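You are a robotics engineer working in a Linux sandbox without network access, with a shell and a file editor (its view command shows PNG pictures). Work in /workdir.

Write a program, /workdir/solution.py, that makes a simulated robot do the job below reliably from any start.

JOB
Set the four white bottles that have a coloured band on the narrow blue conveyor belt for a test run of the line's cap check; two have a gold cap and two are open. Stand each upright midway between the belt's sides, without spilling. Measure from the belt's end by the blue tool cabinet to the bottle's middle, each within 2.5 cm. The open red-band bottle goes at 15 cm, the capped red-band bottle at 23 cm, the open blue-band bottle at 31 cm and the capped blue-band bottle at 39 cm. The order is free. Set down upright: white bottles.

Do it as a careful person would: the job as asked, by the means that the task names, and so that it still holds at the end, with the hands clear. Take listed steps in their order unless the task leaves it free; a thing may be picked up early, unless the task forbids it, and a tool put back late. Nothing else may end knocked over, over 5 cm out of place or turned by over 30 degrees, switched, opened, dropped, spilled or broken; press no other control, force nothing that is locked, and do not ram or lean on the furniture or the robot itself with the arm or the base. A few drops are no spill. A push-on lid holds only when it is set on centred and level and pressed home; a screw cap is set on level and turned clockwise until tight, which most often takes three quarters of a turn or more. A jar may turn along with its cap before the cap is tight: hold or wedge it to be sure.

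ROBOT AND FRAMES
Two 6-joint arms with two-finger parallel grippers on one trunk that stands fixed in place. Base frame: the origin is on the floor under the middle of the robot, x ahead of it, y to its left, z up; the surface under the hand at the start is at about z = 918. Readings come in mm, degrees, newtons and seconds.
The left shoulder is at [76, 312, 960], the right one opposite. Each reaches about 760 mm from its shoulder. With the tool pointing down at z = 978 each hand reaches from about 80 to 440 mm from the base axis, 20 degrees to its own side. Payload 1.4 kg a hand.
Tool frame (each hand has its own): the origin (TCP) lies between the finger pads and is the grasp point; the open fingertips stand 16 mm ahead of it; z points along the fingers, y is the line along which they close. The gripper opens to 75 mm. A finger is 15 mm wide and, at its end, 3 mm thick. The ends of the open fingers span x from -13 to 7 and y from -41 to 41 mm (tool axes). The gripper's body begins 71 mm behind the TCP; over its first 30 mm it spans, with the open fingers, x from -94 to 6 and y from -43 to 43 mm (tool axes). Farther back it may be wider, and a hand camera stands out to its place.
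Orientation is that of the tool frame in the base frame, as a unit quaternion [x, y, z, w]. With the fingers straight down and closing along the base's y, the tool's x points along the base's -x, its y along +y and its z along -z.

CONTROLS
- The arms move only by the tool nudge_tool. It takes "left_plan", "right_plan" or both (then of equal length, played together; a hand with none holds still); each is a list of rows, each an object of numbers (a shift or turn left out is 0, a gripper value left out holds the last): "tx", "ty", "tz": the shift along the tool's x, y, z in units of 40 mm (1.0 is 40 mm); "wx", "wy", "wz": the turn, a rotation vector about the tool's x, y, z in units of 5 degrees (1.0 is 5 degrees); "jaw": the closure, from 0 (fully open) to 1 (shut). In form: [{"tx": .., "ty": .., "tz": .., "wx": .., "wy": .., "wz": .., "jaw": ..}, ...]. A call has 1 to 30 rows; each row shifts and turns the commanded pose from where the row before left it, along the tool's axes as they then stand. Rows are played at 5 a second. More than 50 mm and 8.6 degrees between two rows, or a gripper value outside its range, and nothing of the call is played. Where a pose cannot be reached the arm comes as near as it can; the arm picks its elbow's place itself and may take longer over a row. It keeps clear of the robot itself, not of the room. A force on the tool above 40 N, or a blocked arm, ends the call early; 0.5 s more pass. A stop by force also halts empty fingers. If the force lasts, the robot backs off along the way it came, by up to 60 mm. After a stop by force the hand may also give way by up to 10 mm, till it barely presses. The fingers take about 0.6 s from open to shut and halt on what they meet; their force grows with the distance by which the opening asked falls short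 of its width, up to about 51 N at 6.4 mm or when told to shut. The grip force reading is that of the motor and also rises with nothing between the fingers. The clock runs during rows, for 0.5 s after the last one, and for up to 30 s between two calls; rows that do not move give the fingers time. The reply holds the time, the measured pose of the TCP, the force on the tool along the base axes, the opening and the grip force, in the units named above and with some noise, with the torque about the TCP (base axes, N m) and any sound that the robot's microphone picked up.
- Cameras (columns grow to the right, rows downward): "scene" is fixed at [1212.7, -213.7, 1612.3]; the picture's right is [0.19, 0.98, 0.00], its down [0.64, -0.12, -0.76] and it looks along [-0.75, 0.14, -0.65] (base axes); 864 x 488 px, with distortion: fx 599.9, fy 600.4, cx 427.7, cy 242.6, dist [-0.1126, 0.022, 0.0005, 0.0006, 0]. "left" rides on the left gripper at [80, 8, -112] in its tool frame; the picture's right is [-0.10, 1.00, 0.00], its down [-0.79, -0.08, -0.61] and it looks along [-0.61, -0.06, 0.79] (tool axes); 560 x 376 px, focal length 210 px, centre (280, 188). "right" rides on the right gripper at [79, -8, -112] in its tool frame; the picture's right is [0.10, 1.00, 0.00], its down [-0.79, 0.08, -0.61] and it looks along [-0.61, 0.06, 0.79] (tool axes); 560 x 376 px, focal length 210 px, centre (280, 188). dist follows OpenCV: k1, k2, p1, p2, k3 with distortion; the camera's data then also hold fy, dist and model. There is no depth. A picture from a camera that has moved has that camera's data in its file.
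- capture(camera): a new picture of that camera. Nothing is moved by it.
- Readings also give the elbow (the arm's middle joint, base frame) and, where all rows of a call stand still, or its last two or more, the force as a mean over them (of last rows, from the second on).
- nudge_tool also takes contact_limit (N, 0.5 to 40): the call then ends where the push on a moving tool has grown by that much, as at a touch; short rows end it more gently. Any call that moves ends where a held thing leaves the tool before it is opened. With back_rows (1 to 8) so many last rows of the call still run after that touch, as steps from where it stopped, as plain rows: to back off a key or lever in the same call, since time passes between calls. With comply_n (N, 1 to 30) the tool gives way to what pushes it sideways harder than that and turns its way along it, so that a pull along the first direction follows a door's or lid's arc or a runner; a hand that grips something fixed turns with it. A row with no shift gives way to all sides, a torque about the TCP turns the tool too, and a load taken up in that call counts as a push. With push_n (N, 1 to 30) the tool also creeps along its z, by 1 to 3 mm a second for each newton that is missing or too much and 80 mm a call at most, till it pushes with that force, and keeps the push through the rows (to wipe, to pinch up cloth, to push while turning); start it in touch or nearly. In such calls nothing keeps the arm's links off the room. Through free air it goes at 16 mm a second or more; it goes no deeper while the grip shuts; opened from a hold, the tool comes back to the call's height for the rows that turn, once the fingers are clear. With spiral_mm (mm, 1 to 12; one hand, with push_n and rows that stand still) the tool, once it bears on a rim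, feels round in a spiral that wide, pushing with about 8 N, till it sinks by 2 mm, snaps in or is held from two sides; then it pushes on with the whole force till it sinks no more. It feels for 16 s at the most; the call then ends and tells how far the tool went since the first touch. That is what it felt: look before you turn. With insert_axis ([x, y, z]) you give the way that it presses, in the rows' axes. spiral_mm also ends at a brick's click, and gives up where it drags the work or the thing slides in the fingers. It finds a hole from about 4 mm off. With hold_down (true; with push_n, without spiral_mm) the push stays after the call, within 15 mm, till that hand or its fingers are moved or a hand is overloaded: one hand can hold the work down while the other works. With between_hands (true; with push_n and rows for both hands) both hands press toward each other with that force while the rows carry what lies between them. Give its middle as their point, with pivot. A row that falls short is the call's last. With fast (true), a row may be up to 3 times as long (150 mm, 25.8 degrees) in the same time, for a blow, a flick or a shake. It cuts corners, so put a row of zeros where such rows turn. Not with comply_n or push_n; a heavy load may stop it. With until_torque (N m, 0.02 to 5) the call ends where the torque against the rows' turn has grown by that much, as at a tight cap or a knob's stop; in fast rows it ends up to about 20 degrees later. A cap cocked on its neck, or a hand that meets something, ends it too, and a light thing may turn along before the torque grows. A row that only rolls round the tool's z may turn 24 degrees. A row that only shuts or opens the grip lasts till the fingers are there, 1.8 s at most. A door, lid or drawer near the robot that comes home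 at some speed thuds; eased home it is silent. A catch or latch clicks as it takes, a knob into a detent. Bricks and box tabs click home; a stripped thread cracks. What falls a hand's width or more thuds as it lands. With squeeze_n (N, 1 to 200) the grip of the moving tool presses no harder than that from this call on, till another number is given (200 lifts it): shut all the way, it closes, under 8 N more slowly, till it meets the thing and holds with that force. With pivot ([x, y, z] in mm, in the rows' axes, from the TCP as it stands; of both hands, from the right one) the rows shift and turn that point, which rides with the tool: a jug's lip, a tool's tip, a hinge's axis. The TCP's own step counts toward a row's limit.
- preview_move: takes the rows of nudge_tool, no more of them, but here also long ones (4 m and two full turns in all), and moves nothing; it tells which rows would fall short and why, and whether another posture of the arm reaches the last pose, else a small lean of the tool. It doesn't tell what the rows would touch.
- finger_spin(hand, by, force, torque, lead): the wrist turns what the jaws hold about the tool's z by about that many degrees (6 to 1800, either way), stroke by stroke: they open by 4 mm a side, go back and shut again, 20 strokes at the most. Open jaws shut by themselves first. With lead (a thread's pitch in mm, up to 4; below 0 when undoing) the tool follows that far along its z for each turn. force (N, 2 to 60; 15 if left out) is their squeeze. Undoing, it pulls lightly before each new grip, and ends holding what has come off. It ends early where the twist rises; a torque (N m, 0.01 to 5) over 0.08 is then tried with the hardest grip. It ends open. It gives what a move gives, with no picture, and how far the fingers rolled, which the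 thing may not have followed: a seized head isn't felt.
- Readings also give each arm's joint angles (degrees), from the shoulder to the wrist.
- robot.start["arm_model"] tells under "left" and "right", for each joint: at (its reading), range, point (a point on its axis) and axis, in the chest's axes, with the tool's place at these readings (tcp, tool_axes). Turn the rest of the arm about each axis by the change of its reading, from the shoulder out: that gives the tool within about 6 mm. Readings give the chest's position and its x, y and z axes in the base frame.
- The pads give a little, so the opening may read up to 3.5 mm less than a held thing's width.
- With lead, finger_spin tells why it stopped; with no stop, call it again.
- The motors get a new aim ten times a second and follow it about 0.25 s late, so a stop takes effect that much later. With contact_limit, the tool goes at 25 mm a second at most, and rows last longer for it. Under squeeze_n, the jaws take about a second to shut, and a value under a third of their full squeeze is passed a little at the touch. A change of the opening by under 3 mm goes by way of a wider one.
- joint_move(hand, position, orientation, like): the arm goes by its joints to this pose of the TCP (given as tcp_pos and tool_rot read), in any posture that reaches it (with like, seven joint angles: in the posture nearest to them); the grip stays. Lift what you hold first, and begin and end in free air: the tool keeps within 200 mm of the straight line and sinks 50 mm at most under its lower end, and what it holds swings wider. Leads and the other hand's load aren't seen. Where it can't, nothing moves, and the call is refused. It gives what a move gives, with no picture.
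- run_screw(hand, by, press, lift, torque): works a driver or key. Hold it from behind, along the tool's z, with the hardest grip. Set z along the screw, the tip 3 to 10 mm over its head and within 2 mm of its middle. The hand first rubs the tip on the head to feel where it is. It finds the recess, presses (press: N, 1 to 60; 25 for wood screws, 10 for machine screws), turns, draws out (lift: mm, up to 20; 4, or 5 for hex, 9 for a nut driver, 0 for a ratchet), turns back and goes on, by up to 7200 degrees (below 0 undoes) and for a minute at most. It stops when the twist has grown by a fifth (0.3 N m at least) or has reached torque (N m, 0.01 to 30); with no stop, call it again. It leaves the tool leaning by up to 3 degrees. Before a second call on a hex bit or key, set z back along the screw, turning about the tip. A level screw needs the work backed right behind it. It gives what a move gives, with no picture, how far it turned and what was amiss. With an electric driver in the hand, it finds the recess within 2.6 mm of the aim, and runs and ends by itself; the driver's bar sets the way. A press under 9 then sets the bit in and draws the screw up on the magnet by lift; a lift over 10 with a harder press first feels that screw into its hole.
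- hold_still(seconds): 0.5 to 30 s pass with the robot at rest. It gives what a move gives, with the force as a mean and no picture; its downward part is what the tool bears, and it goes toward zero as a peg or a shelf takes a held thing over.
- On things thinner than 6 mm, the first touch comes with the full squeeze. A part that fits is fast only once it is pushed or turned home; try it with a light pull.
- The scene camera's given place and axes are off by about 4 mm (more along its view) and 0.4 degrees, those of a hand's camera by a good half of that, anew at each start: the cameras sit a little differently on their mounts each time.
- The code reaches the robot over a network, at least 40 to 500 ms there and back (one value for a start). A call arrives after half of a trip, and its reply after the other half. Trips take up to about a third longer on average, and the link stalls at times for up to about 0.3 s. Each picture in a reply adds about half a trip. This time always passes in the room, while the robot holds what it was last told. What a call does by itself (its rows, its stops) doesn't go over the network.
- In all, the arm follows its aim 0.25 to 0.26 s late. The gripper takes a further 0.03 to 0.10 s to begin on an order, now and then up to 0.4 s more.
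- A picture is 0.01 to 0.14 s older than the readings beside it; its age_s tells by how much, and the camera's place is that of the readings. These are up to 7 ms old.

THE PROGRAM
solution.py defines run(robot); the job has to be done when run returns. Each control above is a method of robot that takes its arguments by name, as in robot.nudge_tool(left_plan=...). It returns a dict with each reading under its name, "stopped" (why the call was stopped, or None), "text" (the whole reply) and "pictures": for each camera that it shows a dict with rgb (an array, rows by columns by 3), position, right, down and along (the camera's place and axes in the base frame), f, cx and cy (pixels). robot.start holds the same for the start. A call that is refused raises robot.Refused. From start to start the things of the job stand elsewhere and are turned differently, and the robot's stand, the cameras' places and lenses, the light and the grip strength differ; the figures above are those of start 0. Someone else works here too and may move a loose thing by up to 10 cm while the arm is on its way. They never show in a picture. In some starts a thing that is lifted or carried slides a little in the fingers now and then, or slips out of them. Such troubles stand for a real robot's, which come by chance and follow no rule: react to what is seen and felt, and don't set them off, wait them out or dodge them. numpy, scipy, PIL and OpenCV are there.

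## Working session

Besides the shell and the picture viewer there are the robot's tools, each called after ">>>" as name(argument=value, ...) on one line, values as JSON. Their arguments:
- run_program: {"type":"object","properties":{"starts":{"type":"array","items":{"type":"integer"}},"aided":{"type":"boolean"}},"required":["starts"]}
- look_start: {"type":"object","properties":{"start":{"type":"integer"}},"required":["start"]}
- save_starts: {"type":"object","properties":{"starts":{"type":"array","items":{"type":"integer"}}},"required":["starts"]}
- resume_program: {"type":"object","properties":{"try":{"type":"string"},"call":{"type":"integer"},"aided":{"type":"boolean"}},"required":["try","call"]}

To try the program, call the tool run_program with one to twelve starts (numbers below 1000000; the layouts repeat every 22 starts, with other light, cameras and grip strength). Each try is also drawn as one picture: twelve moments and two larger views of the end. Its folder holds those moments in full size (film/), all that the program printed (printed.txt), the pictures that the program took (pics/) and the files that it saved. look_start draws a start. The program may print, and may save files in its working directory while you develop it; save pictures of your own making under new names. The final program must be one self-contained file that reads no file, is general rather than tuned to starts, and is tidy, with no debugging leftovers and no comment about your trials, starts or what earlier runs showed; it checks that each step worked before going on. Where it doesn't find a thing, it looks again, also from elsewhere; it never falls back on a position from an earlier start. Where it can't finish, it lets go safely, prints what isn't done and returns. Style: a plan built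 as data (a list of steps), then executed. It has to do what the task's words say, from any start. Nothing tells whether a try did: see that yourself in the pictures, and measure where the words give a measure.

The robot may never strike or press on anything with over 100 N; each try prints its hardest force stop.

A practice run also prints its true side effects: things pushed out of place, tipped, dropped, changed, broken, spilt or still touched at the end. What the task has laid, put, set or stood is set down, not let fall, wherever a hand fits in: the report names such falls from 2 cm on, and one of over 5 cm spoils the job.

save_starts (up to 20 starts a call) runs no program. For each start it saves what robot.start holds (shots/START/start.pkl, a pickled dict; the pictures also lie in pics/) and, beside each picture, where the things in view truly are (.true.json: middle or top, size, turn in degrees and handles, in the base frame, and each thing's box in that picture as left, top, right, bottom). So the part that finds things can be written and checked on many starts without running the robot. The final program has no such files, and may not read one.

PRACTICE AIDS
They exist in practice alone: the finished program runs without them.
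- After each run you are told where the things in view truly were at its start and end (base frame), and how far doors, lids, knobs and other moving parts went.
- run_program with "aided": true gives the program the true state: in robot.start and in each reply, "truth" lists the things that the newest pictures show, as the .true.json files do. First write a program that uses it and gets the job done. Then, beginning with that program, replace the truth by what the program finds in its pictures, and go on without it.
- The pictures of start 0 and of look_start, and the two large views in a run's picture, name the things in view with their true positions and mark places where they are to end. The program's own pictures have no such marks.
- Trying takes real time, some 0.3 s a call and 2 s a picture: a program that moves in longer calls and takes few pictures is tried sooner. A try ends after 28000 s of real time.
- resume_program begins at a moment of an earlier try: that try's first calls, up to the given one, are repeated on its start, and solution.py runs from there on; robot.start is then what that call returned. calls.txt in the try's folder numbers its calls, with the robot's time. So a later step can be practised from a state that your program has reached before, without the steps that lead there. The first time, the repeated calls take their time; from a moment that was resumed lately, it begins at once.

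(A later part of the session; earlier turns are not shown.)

View /workdir/dev/sheet_a.png

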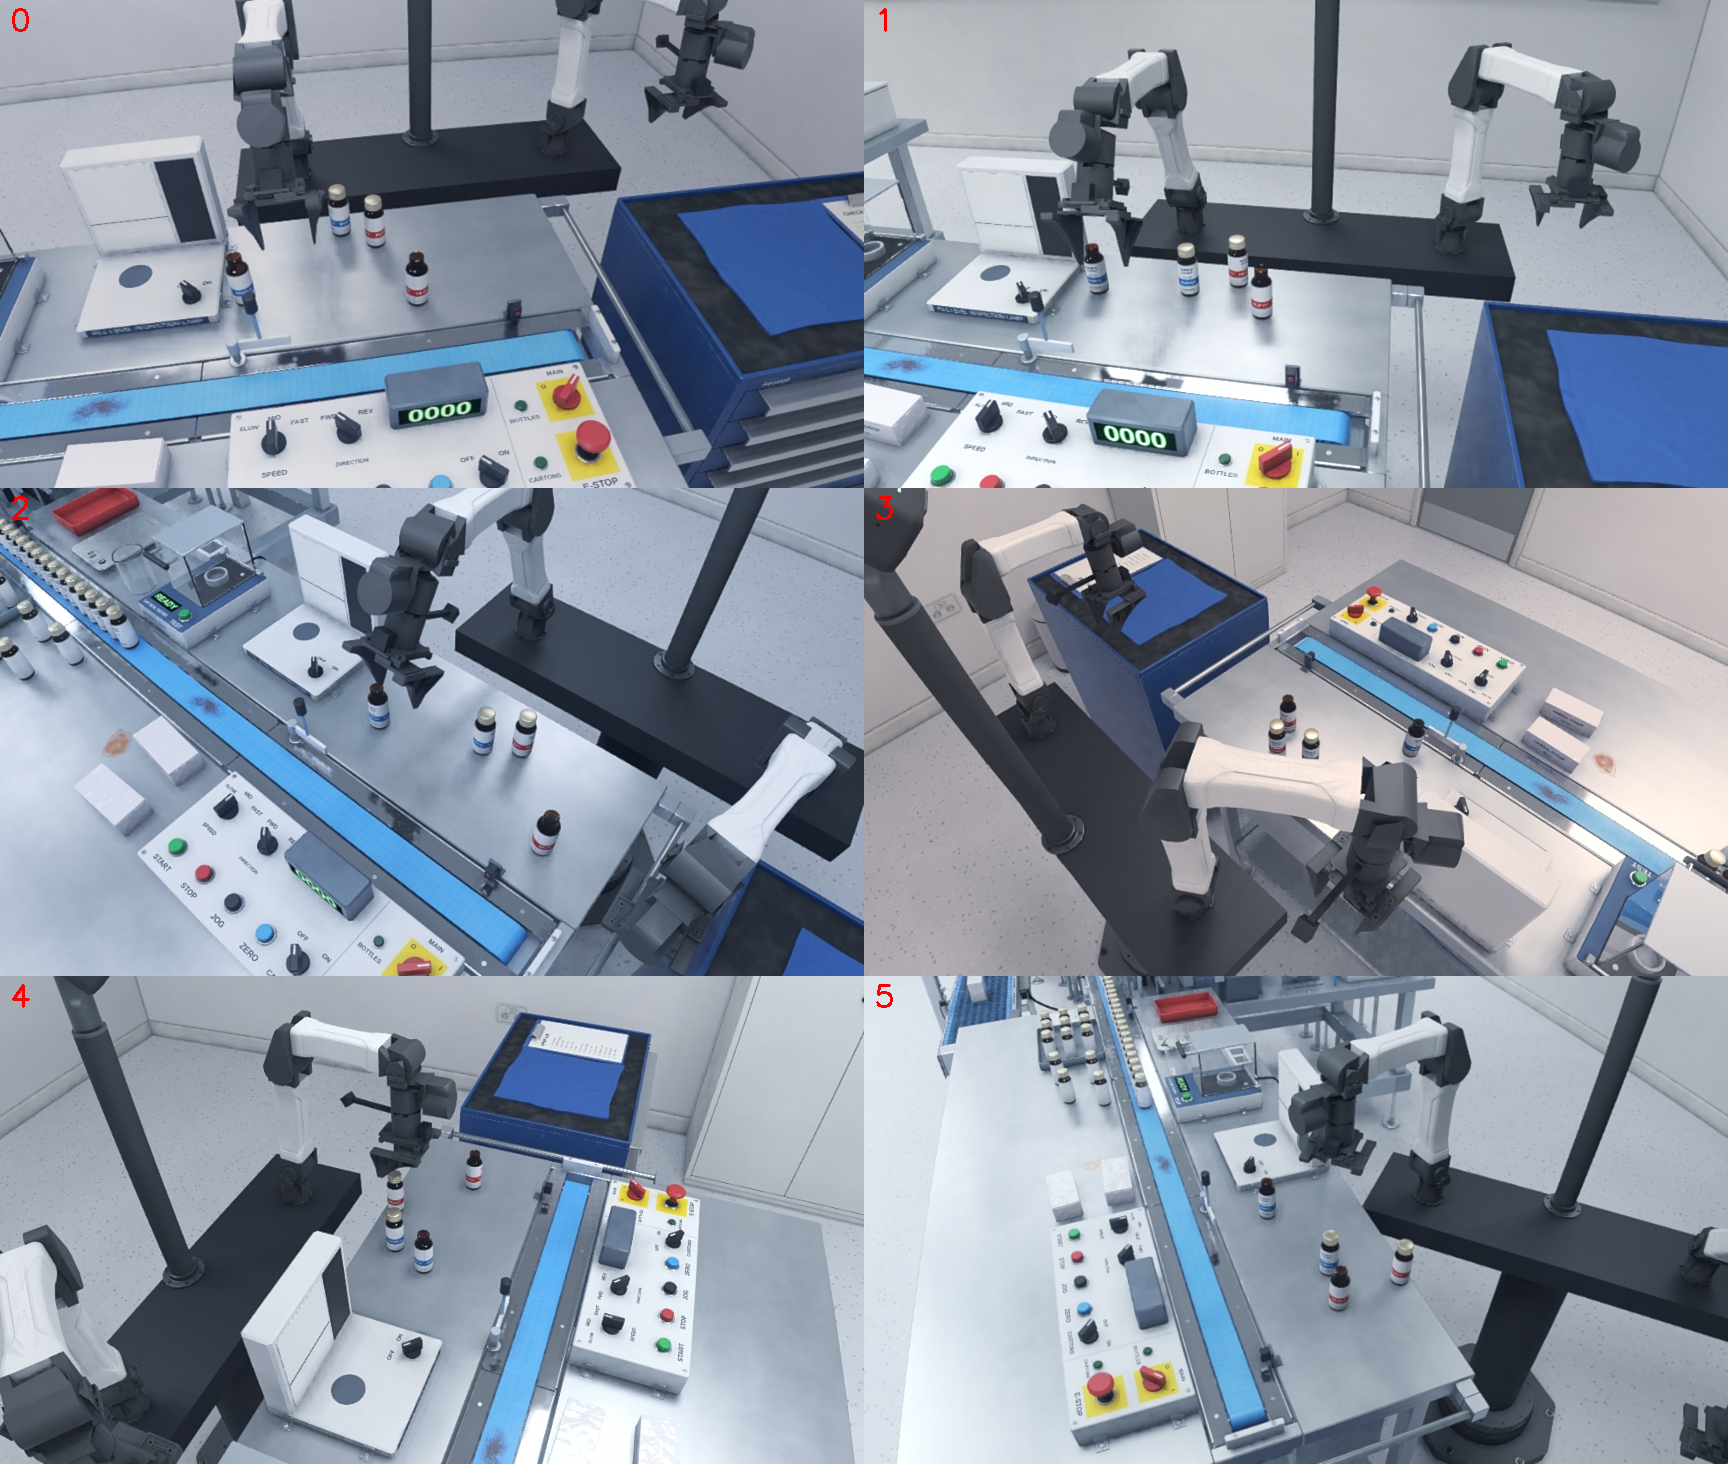

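View /workdir/dev/sheet_b.png

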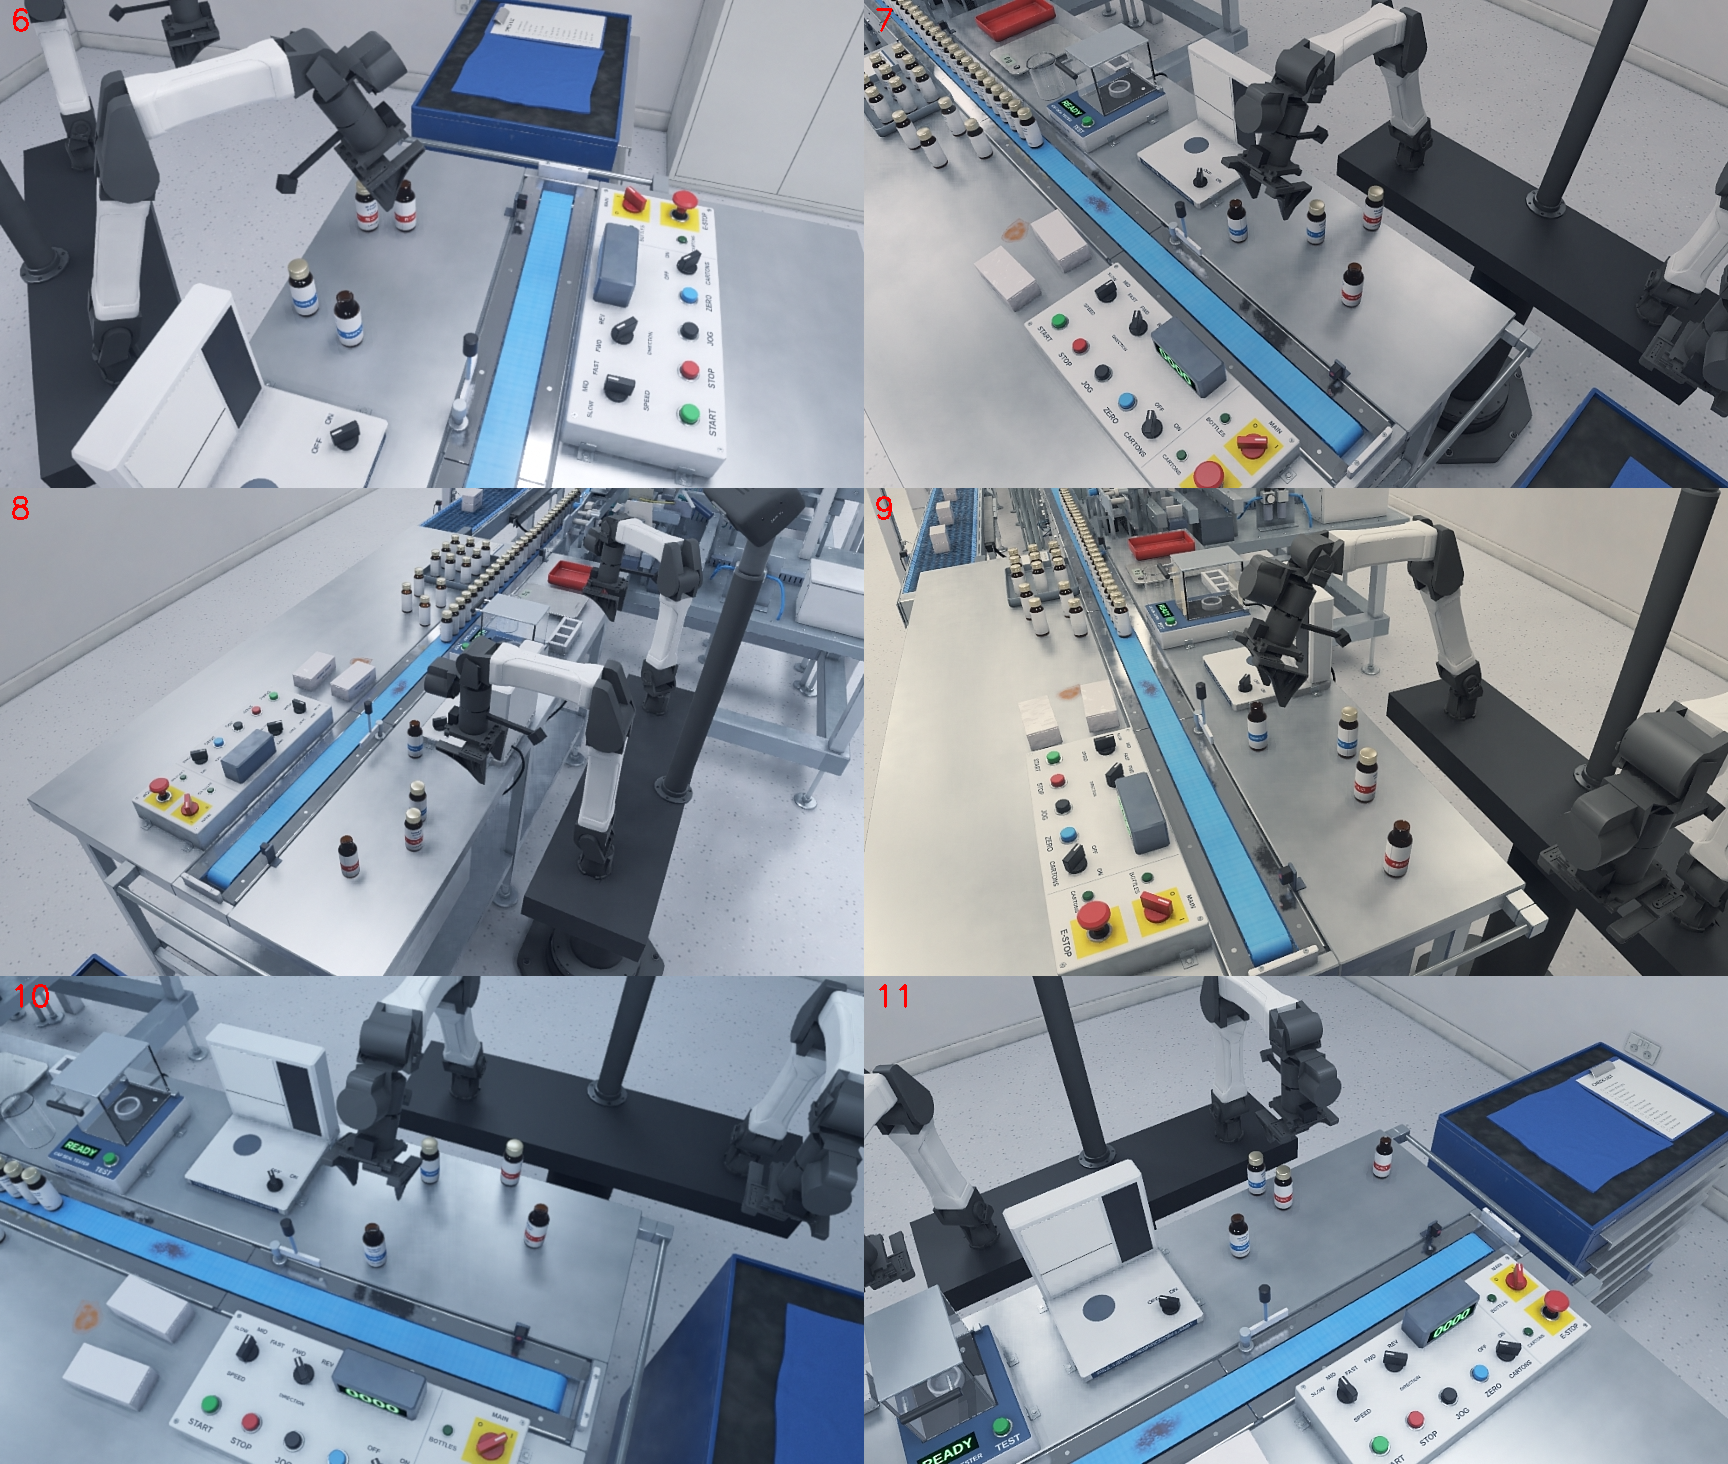

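View /workdir/dev/sheet_c.png

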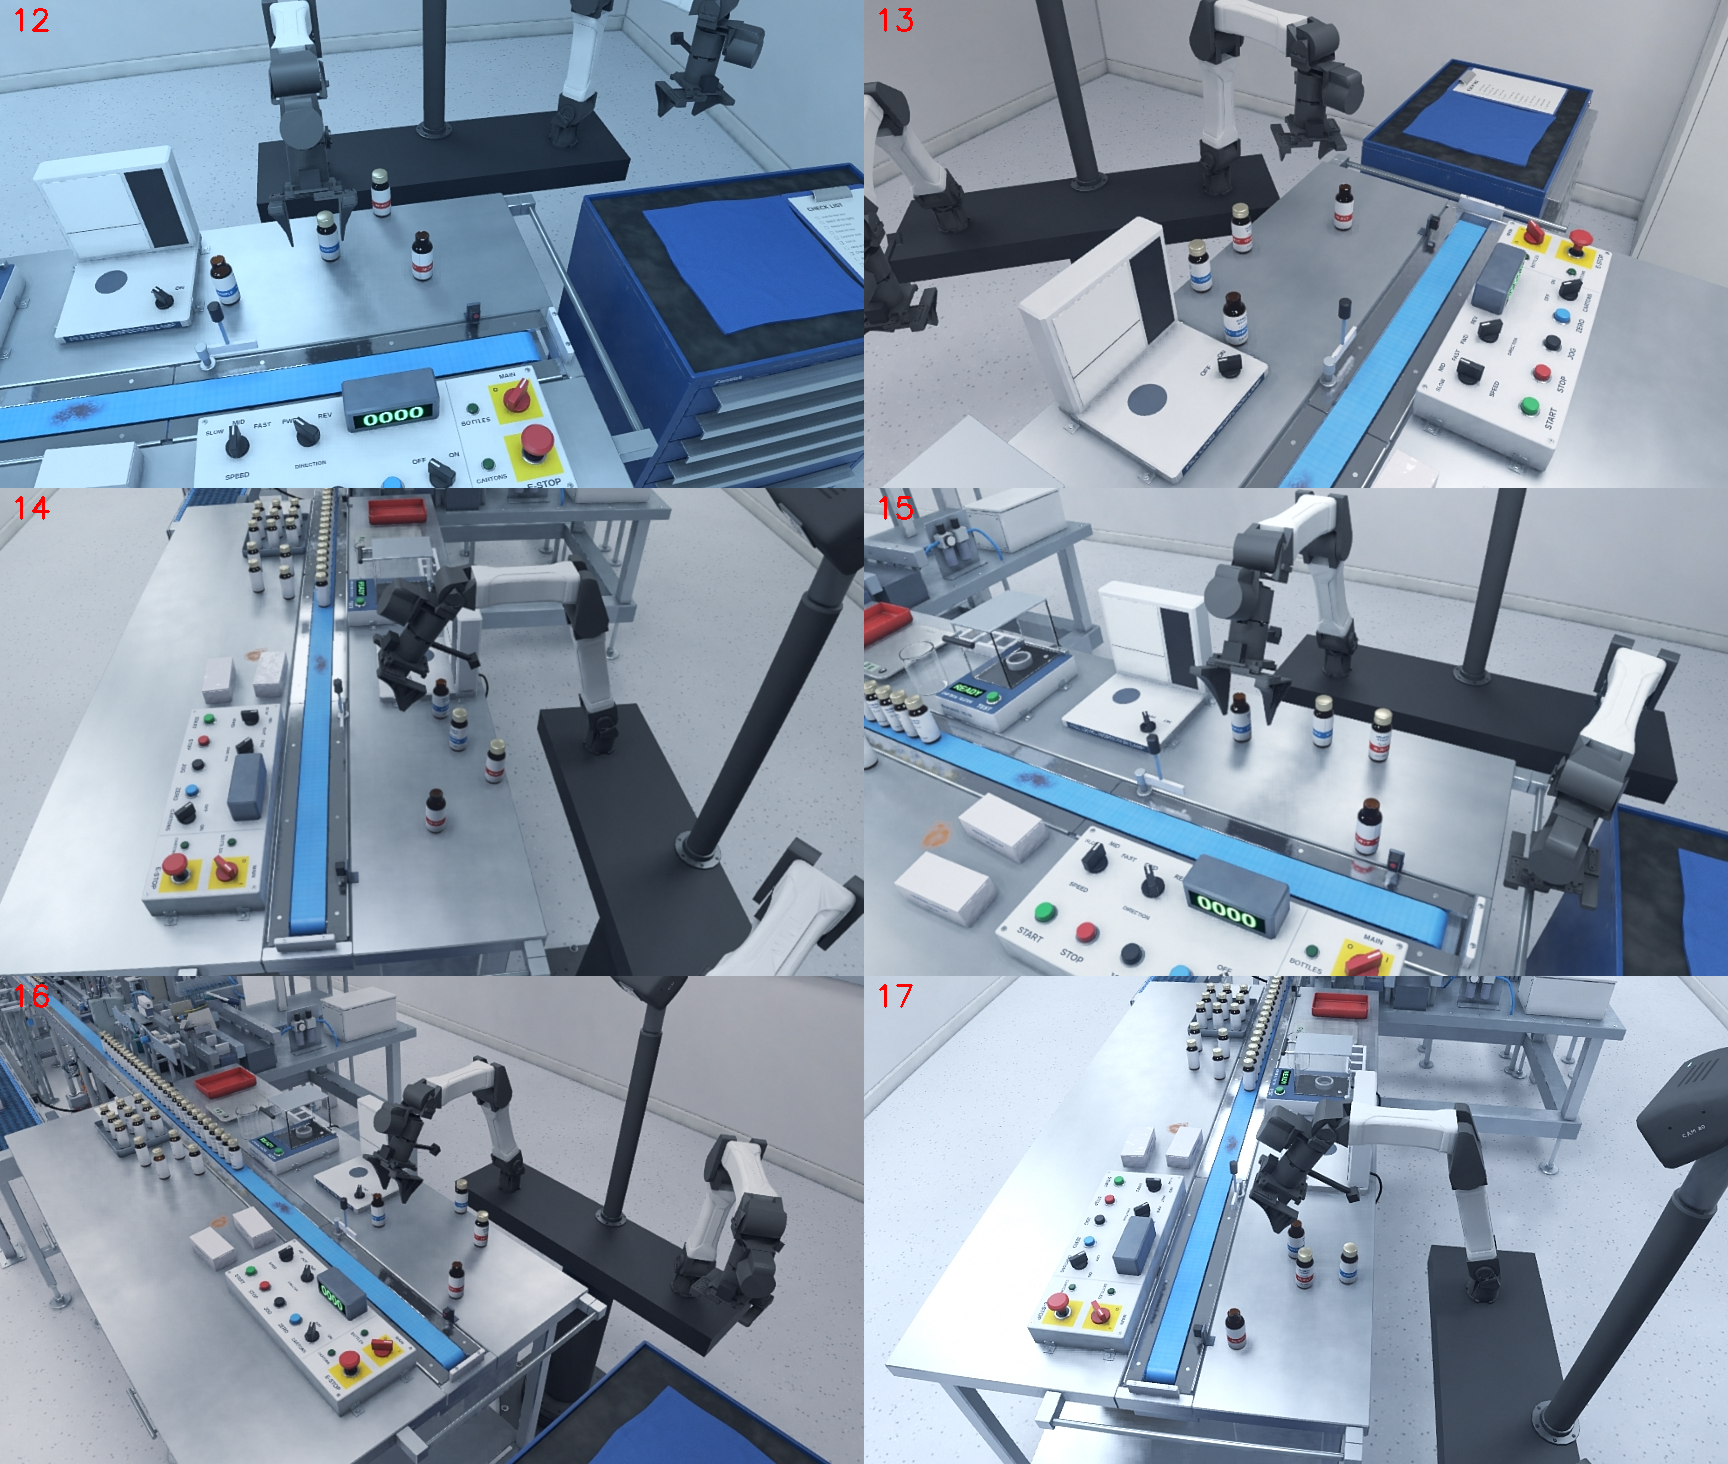

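View /workdir/dev/sheet_d.png

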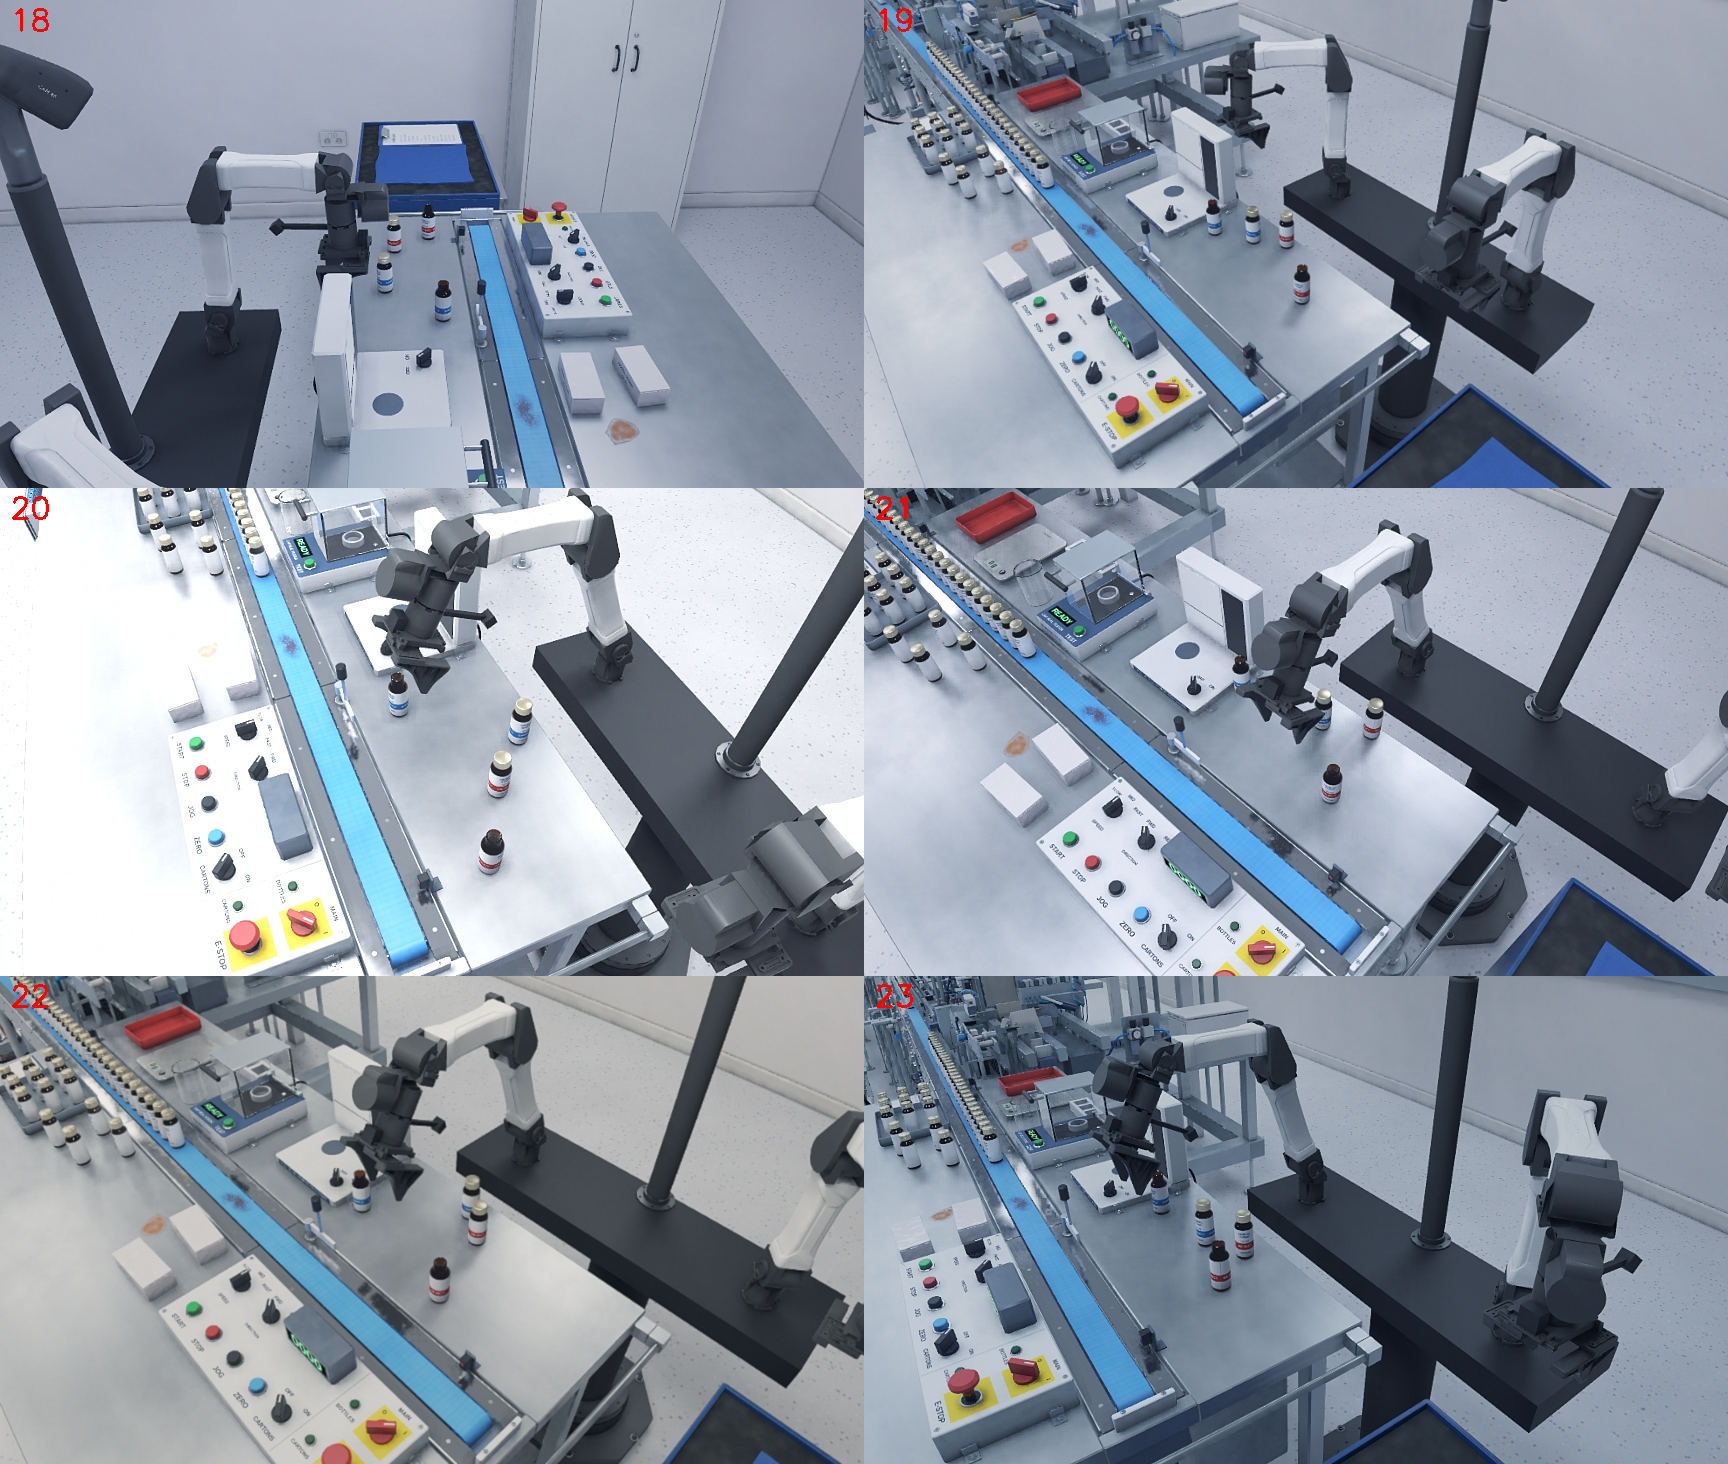

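```bash
cd /workdir; cat > dev/kin0.py <<'E'
import pickle,numpy as np
from scipy.spatial.transform import Rotation as Ro
np.set_printoptions(precision=2,suppress=True)
for s in [0,3]:
  d=pickle.load(open(f'shots/{s}/start.pkl','rb'))
  for h in ['right','left']:
    m=d['arm_model'][h]
    def fk(q):
        R=np.eye(3);t=np.zeros(3);pts=[];ax=[]
        for i in range(7):
            p=np.array(m['point'][i]);a=np.array(m['axis'][i])
            pts.append(R@p+t);ax.append(R@a)
            if np.linalg.norm(a)==0: continue
            Ri=Ro.from_rotvec(a/np.linalg.norm(a)*np.radians(q[i]-m['at'][i])).as_matrix()
            t=t+R@(p-Ri@p);R=R@Ri
        return R@np.array(m['tcp'])+t,R@np.array(m['tool_axes']).T,pts,ax
    p,R,pts,ax=fk([0,0,0,90,0,90,0])
    print(h,p,R.ravel());print(np.hstack([pts,ax]))
E
python3 dev/kin0.py | head -18
python3 - <<'E'
import pickle,cv2,numpy as np
def g(s,c): return pickle.load(open(f'/workdir/shots/{s}/start.pkl','rb'))['pictures'][c]['rgb']
a=cv2.resize(g(6,'scene')[20:370,260:480],None,fx=2.4,fy=2.4,interpolation=cv2.INTER_CUBIC)
b=cv2.resize(g(0,'right'),None,fx=840/376,fy=840/376,interpolation=cv2.INTER_CUBIC)
cv2.imwrite('/workdir/dev/v.png',np.hstack([a,b])[...,::-1])
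E
```

```text
right [ 565.27 -299.99  279.93] [-0.  0.  1.  0.  1. -0. -1.  0. -0.]
[[  60.   -300.    -40.9     0.      0.      1.  ]
 [  80.   -300.      0.      0.      1.      0.  ]
 [  80.   -300.      0.      0.      0.      0.  ]
 [  80.03 -300.    263.98    0.      1.      0.  ]
 [ 325.05 -299.99  324.01    0.      1.      0.  ]
 [ 399.01 -300.05  363.5    -0.     -0.     -1.  ]
 [ 434.36 -300.02  323.94    1.     -0.     -0.  ]]
left [565.24 299.98 279.94] [-0. -0.  1. -0.  1. -0. -1.  0. -0.]
[[ 60.   300.   -40.9    0.     0.    -1.  ]
 [ 79.96 300.     0.     0.     1.     0.  ]
 [ 79.96 300.     0.     0.     0.     0.  ]
 [ 80.03 299.96 264.     0.     1.    -0.  ]
 [325.02 299.9  323.97   0.     1.     0.  ]
 [398.95 300.02 363.43   0.     0.     1.  ]
 [434.32 299.98 323.92  -1.     0.     0.  ]]
right [ 565.23 -300.02  280.04] [ 0.  0.  1.  0.  1. -0. -1.  0.  0.]
[[  60.   -300.    -40.9     0.      0.      1.  ]
```

View /workdir/dev/v.png

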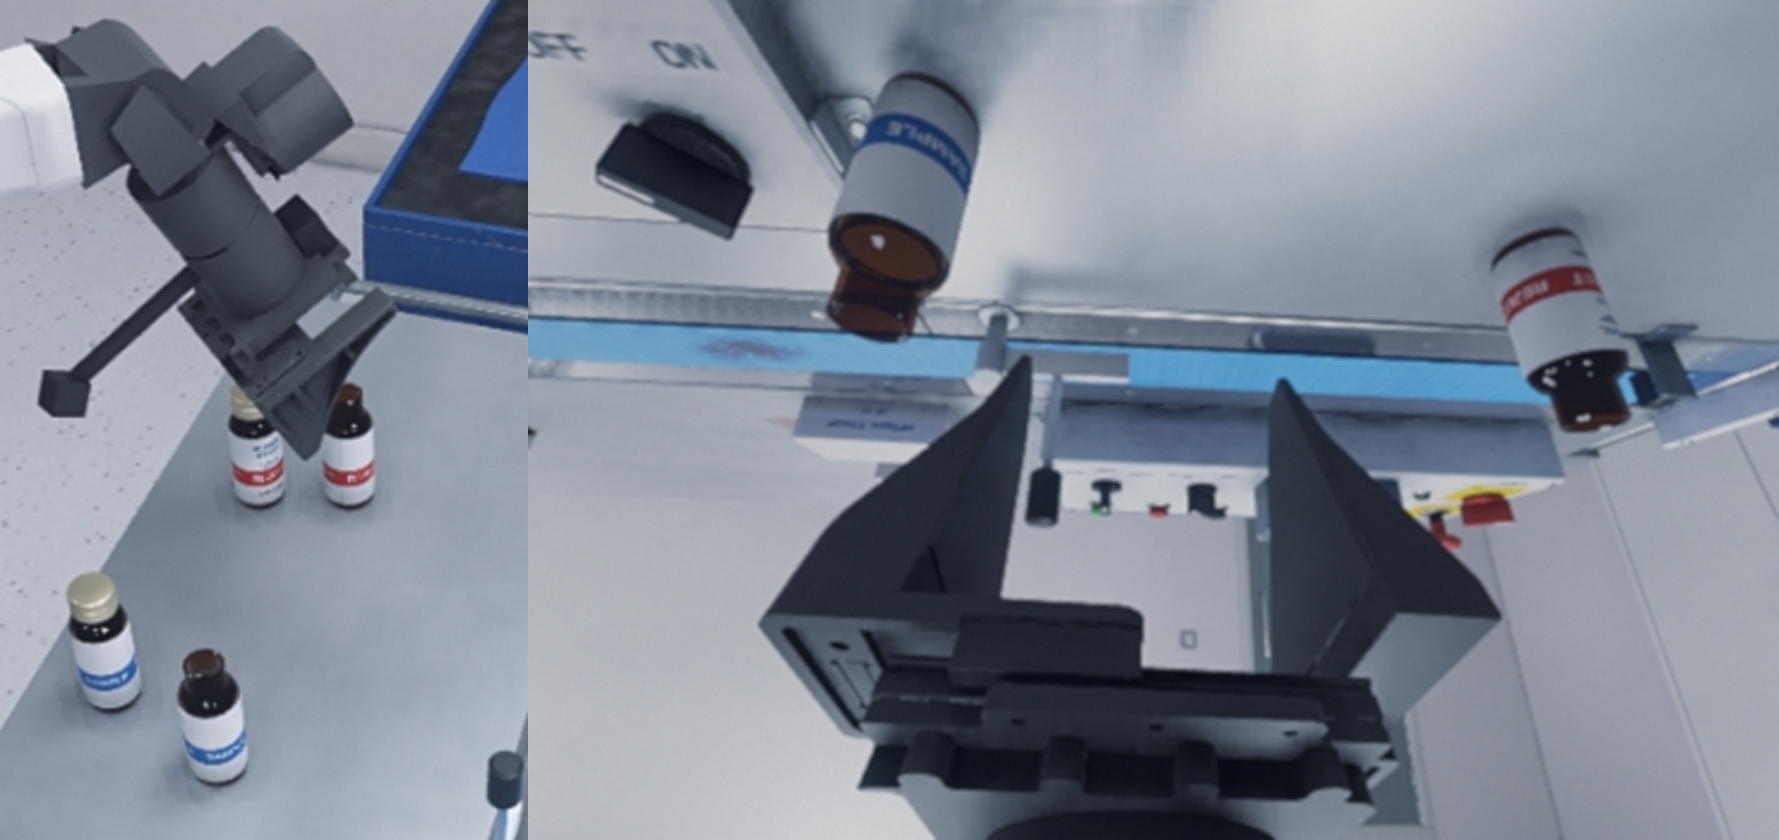

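```bash
cd /workdir; cat > dev/probe_lib.py <<'E'
import pickle, numpy as np
from scipy.spatial.transform import Rotation as Ro
np.set_printoptions(precision=1,suppress=True,linewidth=200)
def frame(yaw,pitch):
    y,p=np.radians([yaw,pitch])
    z=np.array([np.cos(p)*np.cos(y),np.cos(p)*np.sin(y),-np.sin(p)])
    yy=np.array([-np.sin(y),np.cos(y),0])
    return np.column_stack([np.cross(yy,z),yy,z])
class P:
    def __init__(s,robot,hand):
        s.r=robot;s.h=hand;s.log=[('start',None,robot.start)];s.last=robot.start
        s.p,s.R=s.meas()
    def meas(s):
        return np.array(s.last[s.h+'_tcp_pos']),Ro.from_quat(s.last[s.h+'_tool_rot']).as_matrix()
    def note(s,tag,rep):
        s.last=rep;s.log.append((tag,(s.p.copy(),s.R.copy()),rep))
        p,R=s.meas()
        print(tag,'t',rep['t'],'cmd',s.p,'err',p-s.p,'rot',np.degrees(Ro.from_matrix(R@s.R.T).as_rotvec()),'F',rep[s.h+'_ft_force'],'gap',rep[s.h+'_finger_gap'],rep[s.h+'_grasp_force'],rep['stopped'],list(rep.get('pictures',{})))
    def go(s,tag,p,R,jaw=None,step=25,rest=0,**kw):
        p=np.array(p,float);rv=Ro.from_matrix(s.R.T@R).as_rotvec()
        n=int(max(1,np.ceil(np.linalg.norm(p-s.p)/step),np.ceil(np.degrees(np.linalg.norm(rv))/6)))
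        rows=[];Rk=s.R
        for i in range(n):
            t=Rk.T@(p-s.p)/n/40;w=np.degrees(rv)/n/5
            row=dict(zip(['tx','ty','tz','wx','wy','wz'],map(float,[*t,*w])))
            if jaw is not None: row['jaw']=jaw
            rows.append(row);Rk=Rk@Ro.from_rotvec(rv/n).as_matrix()
        rows+=[{'tx':0.0}]*rest
        s.p,s.R=p,R
        rep=s.r.nudge_tool(**{s.h+'_plan':rows},**kw);s.note(tag,rep);return rep
    def cap(s,c):
        rep=s.r.capture(camera=c);s.log.append(('cap',(s.p.copy(),s.R.copy()),rep));return rep
    def save(s): pickle.dump(s.log,open('log.pkl','wb'))
E
cat > dev/p1.py <<'E'
def run(robot):
    a=P(robot,'right')
    try:
        r=a.go('up',a.p+[0,0,80],a.R);print(r['text']);print([k for k in r])
        a.go('zero',a.p,a.R);a.go('zero',a.p,a.R)
        r=a.cap('scene');print(r['text'],[k for k in r])
        b=np.array([545,-108,975.]);yaw=np.degrees(np.arctan2(192,485));R=frame(yaw,32)
        d=np.array([np.cos(np.radians(yaw)),np.sin(np.radians(yaw)),0])
        a.go('over',b-60*d+[0,0,130],R);a.cap('right')
        a.go('pre',b-60*d+[0,0,80],R);a.cap('right')
        a.go('pre2',b-45*d+[0,0,20],R);a.cap('right');a.cap('scene')
        a.go('at',b+[0,0,8],R);a.cap('right');a.cap('scene')
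        a.go('shut',a.p,R,jaw=1.0,rest=5,squeeze_n=25);a.cap('right')
        r=a.go('lift',a.p+[0,0,40],R);a.cap('right');r=a.cap('scene')
        print([t for t in r['truth'] if 'reject' in t['name']] if isinstance(r['truth'],list) else r['truth'])
        g=np.array([680,-50,985.]);yaw=np.degrees(np.arctan2(250,620));R=frame(yaw,32)
        a.go('overg',g+[0,0,30],R);a.cap('right');r=a.cap('scene')
        a.go('down',g+[0,0,-10],R,step=5,contact_limit=6);a.cap('right');r=a.cap('scene')
        r=robot.hold_still(seconds=0.5);a.note('hold',r);print(r['text'])
        a.p,a.R=a.meas()
        a.go('open',a.p,a.R,jaw=0.0,rest=4);a.cap('right')
        d=np.array([np.cos(np.radians(yaw)),np.sin(np.radians(yaw)),0])
        a.go('back',a.p-60*d+[0,0,30],a.R);a.cap('right');a.cap('scene')
    finally: a.save()
E
cat dev/probe_lib.py dev/p1.py > solution.py
```

```text
(no output)
```

>>> run_program(starts=[0], aided=true)

```text
start 0: the program ran to its end; ended at 22 s after 31 calls; force stops 0; side effects: none; picture: runs/004_start0/film.png
truly, at the start (base frame, mm): sample bottle middle [496.0, -382.0, 964.0], turned -10.0 degrees; belt's tail end top [680.0, -190.0, 920.0], turned -180.0 degrees; sample bottle middle [352.0, -215.0, 964.0], turned 12.0 degrees; reject bottle middle [394.0, -157.0, 964.0], turned -108.0 degrees; reject bottle middle [545.0, -108.0, 964.0], turned -119.0 degrees; stop gate middle [622.0, -356.0, 981.0], turned to 0.0 degrees (shut 0.0, open 90.0); gold cap middle [352.0, -215.0, 1007.0], turned 12.0 degrees; gold cap middle [394.0, -157.0, 1007.0], turned -108.0 degrees; inspection lamp switch middle [500.0, -462.0, 951.0], turned to 0.0 degrees (shut 0.0, open 90.0); speed dial middle [805.0, -325.0,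 986.0], turned to 45.0 degrees (shut 0.0, open 90.0); direction switch middle [805.0, -235.0, 986.0], turned to 0.0 degrees (shut 0.0, open 90.0); microfibre cloth middle [549.0, 599.0, 893.0]; white carton middle [790.0, -530.0, 938.0], turned 177.0 degrees; stop button middle [893.0, -270.0, 982.0], slid to -0.0 (shut 0.0, open 4.0); jog button middle [893.0, -205.0, 982.0], slid to -0.0 (shut 0.0, open 4.0); counter reset button middle [893.0, -140.0, 982.0], slid to -0.0 (shut 0.0, open 4.0)
truly, at the end (base frame, mm): sample bottle middle [496.0, -382.0, 964.0], turned -10.0 degrees; belt's tail end top [680.0, -190.0, 920.0], turned -180.0 degrees; sample bottle middle [352.0, -215.0, 964.0], turned 12.0 degrees; reject bottle middle [412.0, -136.0, 964.0], turned -91.0 degrees; reject bottle middle [675.0, -52.0, 966.0], turned -123.0 degrees; gold cap middle [412.0, -136.0, 1007.0], turned -91.0 degrees; main switch middle [805.0, 40.0, 985.0], turned to 90.0 degrees (shut 0.0, open 90.0); direction switch middle [805.0, -235.0, 986.0], turned to 0.0 degrees (shut 0.0, open 90.0); carton belt switch middle [891.0, -80.0, 986.0], turned to 0.0 degrees (shut 0.0, open 90.0); stop gate middle [622.0, -356.0, 981.0], turned to 0.0 degrees (shut 0.0, open 90.0); counter reset button middle [893.0, -140.0, 982.0], slid to -0.0 (shut 0.0, open 4.0); emergency stop middle [881.0, 40.0, 1005.0], slid to 0.0 (shut 0.0, open 8.0); gold cap middle [352.0, -215.0, 1007.0], turned 12.0 degrees; jog button middle [893.0, -205.0, 982.0], slid to -0.0 (shut 0.0, open 4.0); speed dial middle [805.0, -325.0, 986.0], turned to 45.0 degrees (shut 0.0, open 90.0); stop button middle [893.0, -270.0, 982.0], slid to -0.0 (shut 0.0, open 4.0)
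truly, parts that move: stop gate turns from 0 (shut) to 90 (open) degrees: 0 at the start, 0 to 0 on the way, 0 at the end; inspection lamp switch turns from 0 (shut) to 90 (open) degrees: 0 at the start, 0 to 0 on the way, 0 at the end; speed dial turns from 0 (shut) to 90 (open) degrees: 45 at the start, 45 to 45 on the way, 45 at the end; direction switch turns from 0 (shut) to 90 (open) degrees: 0 at the start, 0 to 0 on the way, 0 at the end; stop button slides from 0 (shut) to 4 (open) mm: -0 at the start, -0 to -0 on the way, -0 at the end; jog button slides from 0 (shut) to 4 (open) mm: -0 at the start, -0 to -0 on the way, -0 at the end; counter reset button slides from 0 (shut) to 4 (open) mm: -0 at the start, -0 to -0 on the way, -0 at the end; main switch turns from 0 (shut) to 90 (open) degrees: 90 at the start, 90 to 90 on the way, 90 at the end
rr [-1.5 -1.  -3.2] rot [ 0.3  0.9 -0.1] F [1.5, -0.5, 0.7] gap 75.1 0.0 None []
pre t 6.4 cmd [ 489.2 -130.1 1055. ] err [-0.9 -0.6 -4.5] rot [ 0.3  0.9 -0.3] F [5.4, 1.4, 2.7] gap 75.1 0.0 None []
pre2 t 7.8 cmd [ 503.2 -124.6  995. ] err [-2.1 -0.1  2.9] rot [ 0.5  0.  -0.4] F [0.2, 0.0, 2.8] gap 75.1 0.2 None []
at t 9.0 cmd [ 545. -108.  983.] err [-4.2 -1.5 -3.6] rot [ 0.2  0.8 -0.3] F [-6.5, -3.6, -1.0] gap 75.1 0.0 None []
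shut t 12.9 cmd [ 545. -108.  983.] err [-1.7 -0.7 -1.3] rot [ 0.2 -0.1 -0. ] F [-1.1, 0.2, -0.2] gap 33.7 25.6 None []
lift t 14.1 cmd [ 545. -108. 1023.] err [ -5.5  -2.1 -21.4] rot [-0.8  2.6  0.1] F [0.4, 0.6, -4.1] gap 33.7 25.7 None []
[{'name': 'reject bottle', 'centre': [412.0, -137.0, 964.0], 'size': [35.0, 35.0, 93.0], 'yaw': -91.0, 'tilt': 0, 'foot_top_z': [918.0, 1011.0]}, {'name': 'reject bottle', 'centre': [540.0, -108.0, 983.0], 'size': [35.0, 35.0, 93.0], 'yaw': -120.0, 'tilt': 3, 'foot_top_z': [935.0, 1031.0]}]
overg t 16.1 cmd [ 680.  -50. 1015.] err [ -4.3  -4.6 -14.9] rot [-0.7  2.3 -0.2] F [-3.3, -2.2, -2.0] gap 33.7 25.3 None []
down t 17.5 cmd [680. -50. 975.] err [-3.8 -5.1 13.5] rot [-1.1  3.2 -0.2] F [1.8, 0.0, -0.2] gap 33.2 22.7 stopped in row 3 (right hand): the force on the tool changed by as much as was asked; the commanded pose now lies on the row's line, as far along as the tool got []
hold t 18.9 cmd [680. -50. 975.] err [-3.8 -5.1 13.4] rot [-1.1  3.3 -0.2] F [0.9, -0.1, -0.8] gap 33.2 23.0 None []
t: 18.9
left_tcp_pos: [235.4, 460.5, 1033.5]
left_tool_rot: [-0.004, 1.0, -0.003, -0.003]
left_ft_force: [0.8, -0.8, -1.0]
left_mean force: [-0.1, 0.13, -0.07]
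left_wrist_torque: [0.01, 0.0, -0.02]
left_finger_gap: 74.8
left_grasp_force: 0.1
left_joint angles: [-36.2, 1.5, 0.0, 90.9, 88.2, 89.9, -35.9]
left_elbow: [82.4, 313.6, 1223.5]
right_tcp_pos: [676.2, -55.1, 988.4]
right_tool_rot: [-0.167, 0.873, 0.088, 0.449]
right_ft_force: [0.9, -0.1, -0.8]
right_mean force: [0.9, 0.29, -0.12]
right_wrist_torque: [0.02, -0.05, -0.01]
right_finger_gap: 33.2
right_grasp_force: 23.0
right_joint angles: [21.7, 62.5, 0.0, 22.4, 40.6, 89.9, 0.1]
right_elbow: [294.8, -204.3, 1079.3]
chest position: [-0.1, 0.2, 960.0]
chest axes: [[1.0, 0.0, 0.0], [0.0, 1.0, 0.0], [0.0, 0.0, 1.0]]
open t 20.7 cmd [676.2 -55.1 988.4] err [0.5 0.1 0.5] rot [ 0.1 -0.2 -0.1] F [0.8, -0.9, 1.1] gap 74.9 0.1 None []
back t 22.0 cmd [ 620.6  -77.5 1018.4] err [ -1.5   0.2 -11.5] rot [-0.5  0.8 -0.2] F [5.0, 2.0, -0.3] gap 74.9 0.0 None []
```

```bash
cd /workdir/runs/004_start0; ls . pics film | head -90 | tr '\n' ' '; echo; head -c 2500 printed.txt; cat calls.txt | cut -c1-150 | head -12
```

```text
.: calls.txt film film.png log.pkl pics printed.txt solution.py  film: 00_0s.png 01_3s.png 02_3s.png 03_8s.png 04_9s.png 05_14s.png 06_14s.png 07_16s.png 08_18s.png 09_22s.png 10_22s.png 11_22s.png  pics: 000_left.json 000_left.png 000_right.json 000_right.png 000_scene.json 000_scene.png 004_scene.json 004_scene.png 006_right.json 006_right.png 008_right.json 008_right.png 010_right.json 010_right.png 011_scene.json 011_scene.png 013_right.json 013_right.png 014_scene.json 014_scene.png 016_right.json 016_right.png 018_right.json 018_right.png 019_scene.json 019_scene.png 021_right.json 021_right.png 022_scene.json 022_scene.png 024_right.json 024_right.png 025_scene.json 025_scene.png 028_right.json 028_right.png 030_right.json 030_right.png 031_scene.json 031_scene.png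 
up t 1.6 cmd [ 496.4 -297.3 1114.1] err [-3.4  0.  -2. ] rot [ 0.  -0.3 -0. ] F [6.0, 0.3, 4.8] gap 75.1 0.1 None []
t: 1.6
left_tcp_pos: [235.4, 460.5, 1033.6]
left_tool_rot: [-0.004, 1.0, -0.003, -0.003]
left_ft_force: [1.0, 0.5, -0.3]
left_wrist_torque: [-0.01, 0.02, 0.02]
left_finger_gap: 74.8
left_grasp_force: 0.1
left_joint angles: [-36.2, 1.5, 0.0, 90.9, 88.2, 89.9, -35.9]
left_elbow: [82.4, 313.6, 1223.5]
right_tcp_pos: [493.0, -297.3, 1112.1]
right_tool_rot: [-0.006, 0.969, 0.002, 0.248]
right_ft_force: [6.0, 0.3, 4.8]
right_wrist_torque: [0.03, 0.11, -0.03]
right_finger_gap: 75.1
right_grasp_force: 0.1
right_joint angles: [0.3, 32.9, 0.0, 30.8, 87.7, 89.7, -0.4]
right_elbow: [221.1, -298.0, 1185.1]
right joints allow a turn about the tool's z of: [120.0, -120.0]
chest position: [-0.1, 0.2, 960.0]
chest axes: [[1.0, 0.0, 0.0], [0.0, 1.0, 0.0], [0.0, 0.0, 1.0]]
['stopped', 'text', 't', 'left_tcp_pos', 'left_tool_rot', 'left_ft_force', 'left_wrist_torque', 'left_finger_gap', 'left_grasp_force', 'left_joint angles', 'left_elbow', 'right_tcp_pos', 'right_tool_rot', 'right_ft_force', 'right_wrist_torque', 'right_finger_gap', 'right_grasp_force', 'right_joint angles', 'right_elbow', "right joints allow a turn about the tool's z of", 'chest position', 'chest axes', 'truth', 'pictures']
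zero t 2.4 cmd [ 496.4 -297.3 1114.1] err [-3.5  0.1 -2.4] rot [ 0.  -0.2 -0. ] F [1.1, 0.4, 1.6] gap 75.1 0.0 None []
zero t 3.2 cmd [ 496.4 -297.3 1114.1] err [-3.5  0.1 -2.4] rot [ 0.  -0.2 -0. ] F [0.9, 0.4, 1.5] gap 75.1 0.0 None []
taken ['stopped', 'text', 'taken', 'truth', 'pictures']
over t 5.3 cmd [ 489.2 -130.1 1105. ] err [-1.5 -1.  -3.2] rot [ 0.3  0.9 -0.1] F [1.5, -0.5, 0.7] gap 75.1 0.0 None []
pre t 6.4 cmd [ 489.2 -130.1 1055. ] err [-0.9 -0.6 -4.5] rot [ 0.3  0.9 -0.3] F [5.4, 1.4, 2.7] gap 75.1 0.0 None []
pre2 t 7.8 cmd [ 503.2 -124.6  995. ] err [-2.1 -0.1  2.9] rot [ 0.5  0.  -0.4] F [0.2, 0.0, 2.8] gap 75.1 0.2 None []
at t 9.0 cmd [ 545. -108.  983.] err [-4.2 -1.5 -3.6] rot [ 0.2  0.8 -0.3] F [-6.5, -3.6, -1.0] gap 75.1 0.0 None []
shut t 12.9 cmd [ 545. -108.  983.] err [-1.7 -0.7 -1.3] rot [ 0.2 -0.1 -0. ] F [-1.1, 0.2, -0.2] gap 33.7 25.6 None []
lift t 14.1 cmd [ 545. -108. 1023.] err [ -5.5  -2.1 -21.4] rot [-0.8  2.6  0.1] F [0.4, 0.6, -4.1] gap 33.7 25.7 None []
[{'name': 'reject bottle', 'centre': [412.0, -137.0, 964.0], 'size': [35.0, 35.0, 93.0], 'yaw': -91.0, 'tilt': 0, 'foot_top_z': [918.0, 1011.0]}, {'name': 'reject bottle', 'centre':1 1.6 s nudge_tool
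2 2.4 s nudge_tool
3 3.2 s nudge_tool
4 3.2 s capture
5 5.3 s nudge_tool
6 5.4 s capture
7 6.4 s nudge_tool
8 6.5 s capture
9 7.8 s nudge_tool
10 7.8 s capture
11 8.0 s capture
12 9.0 s nudge_tool
```

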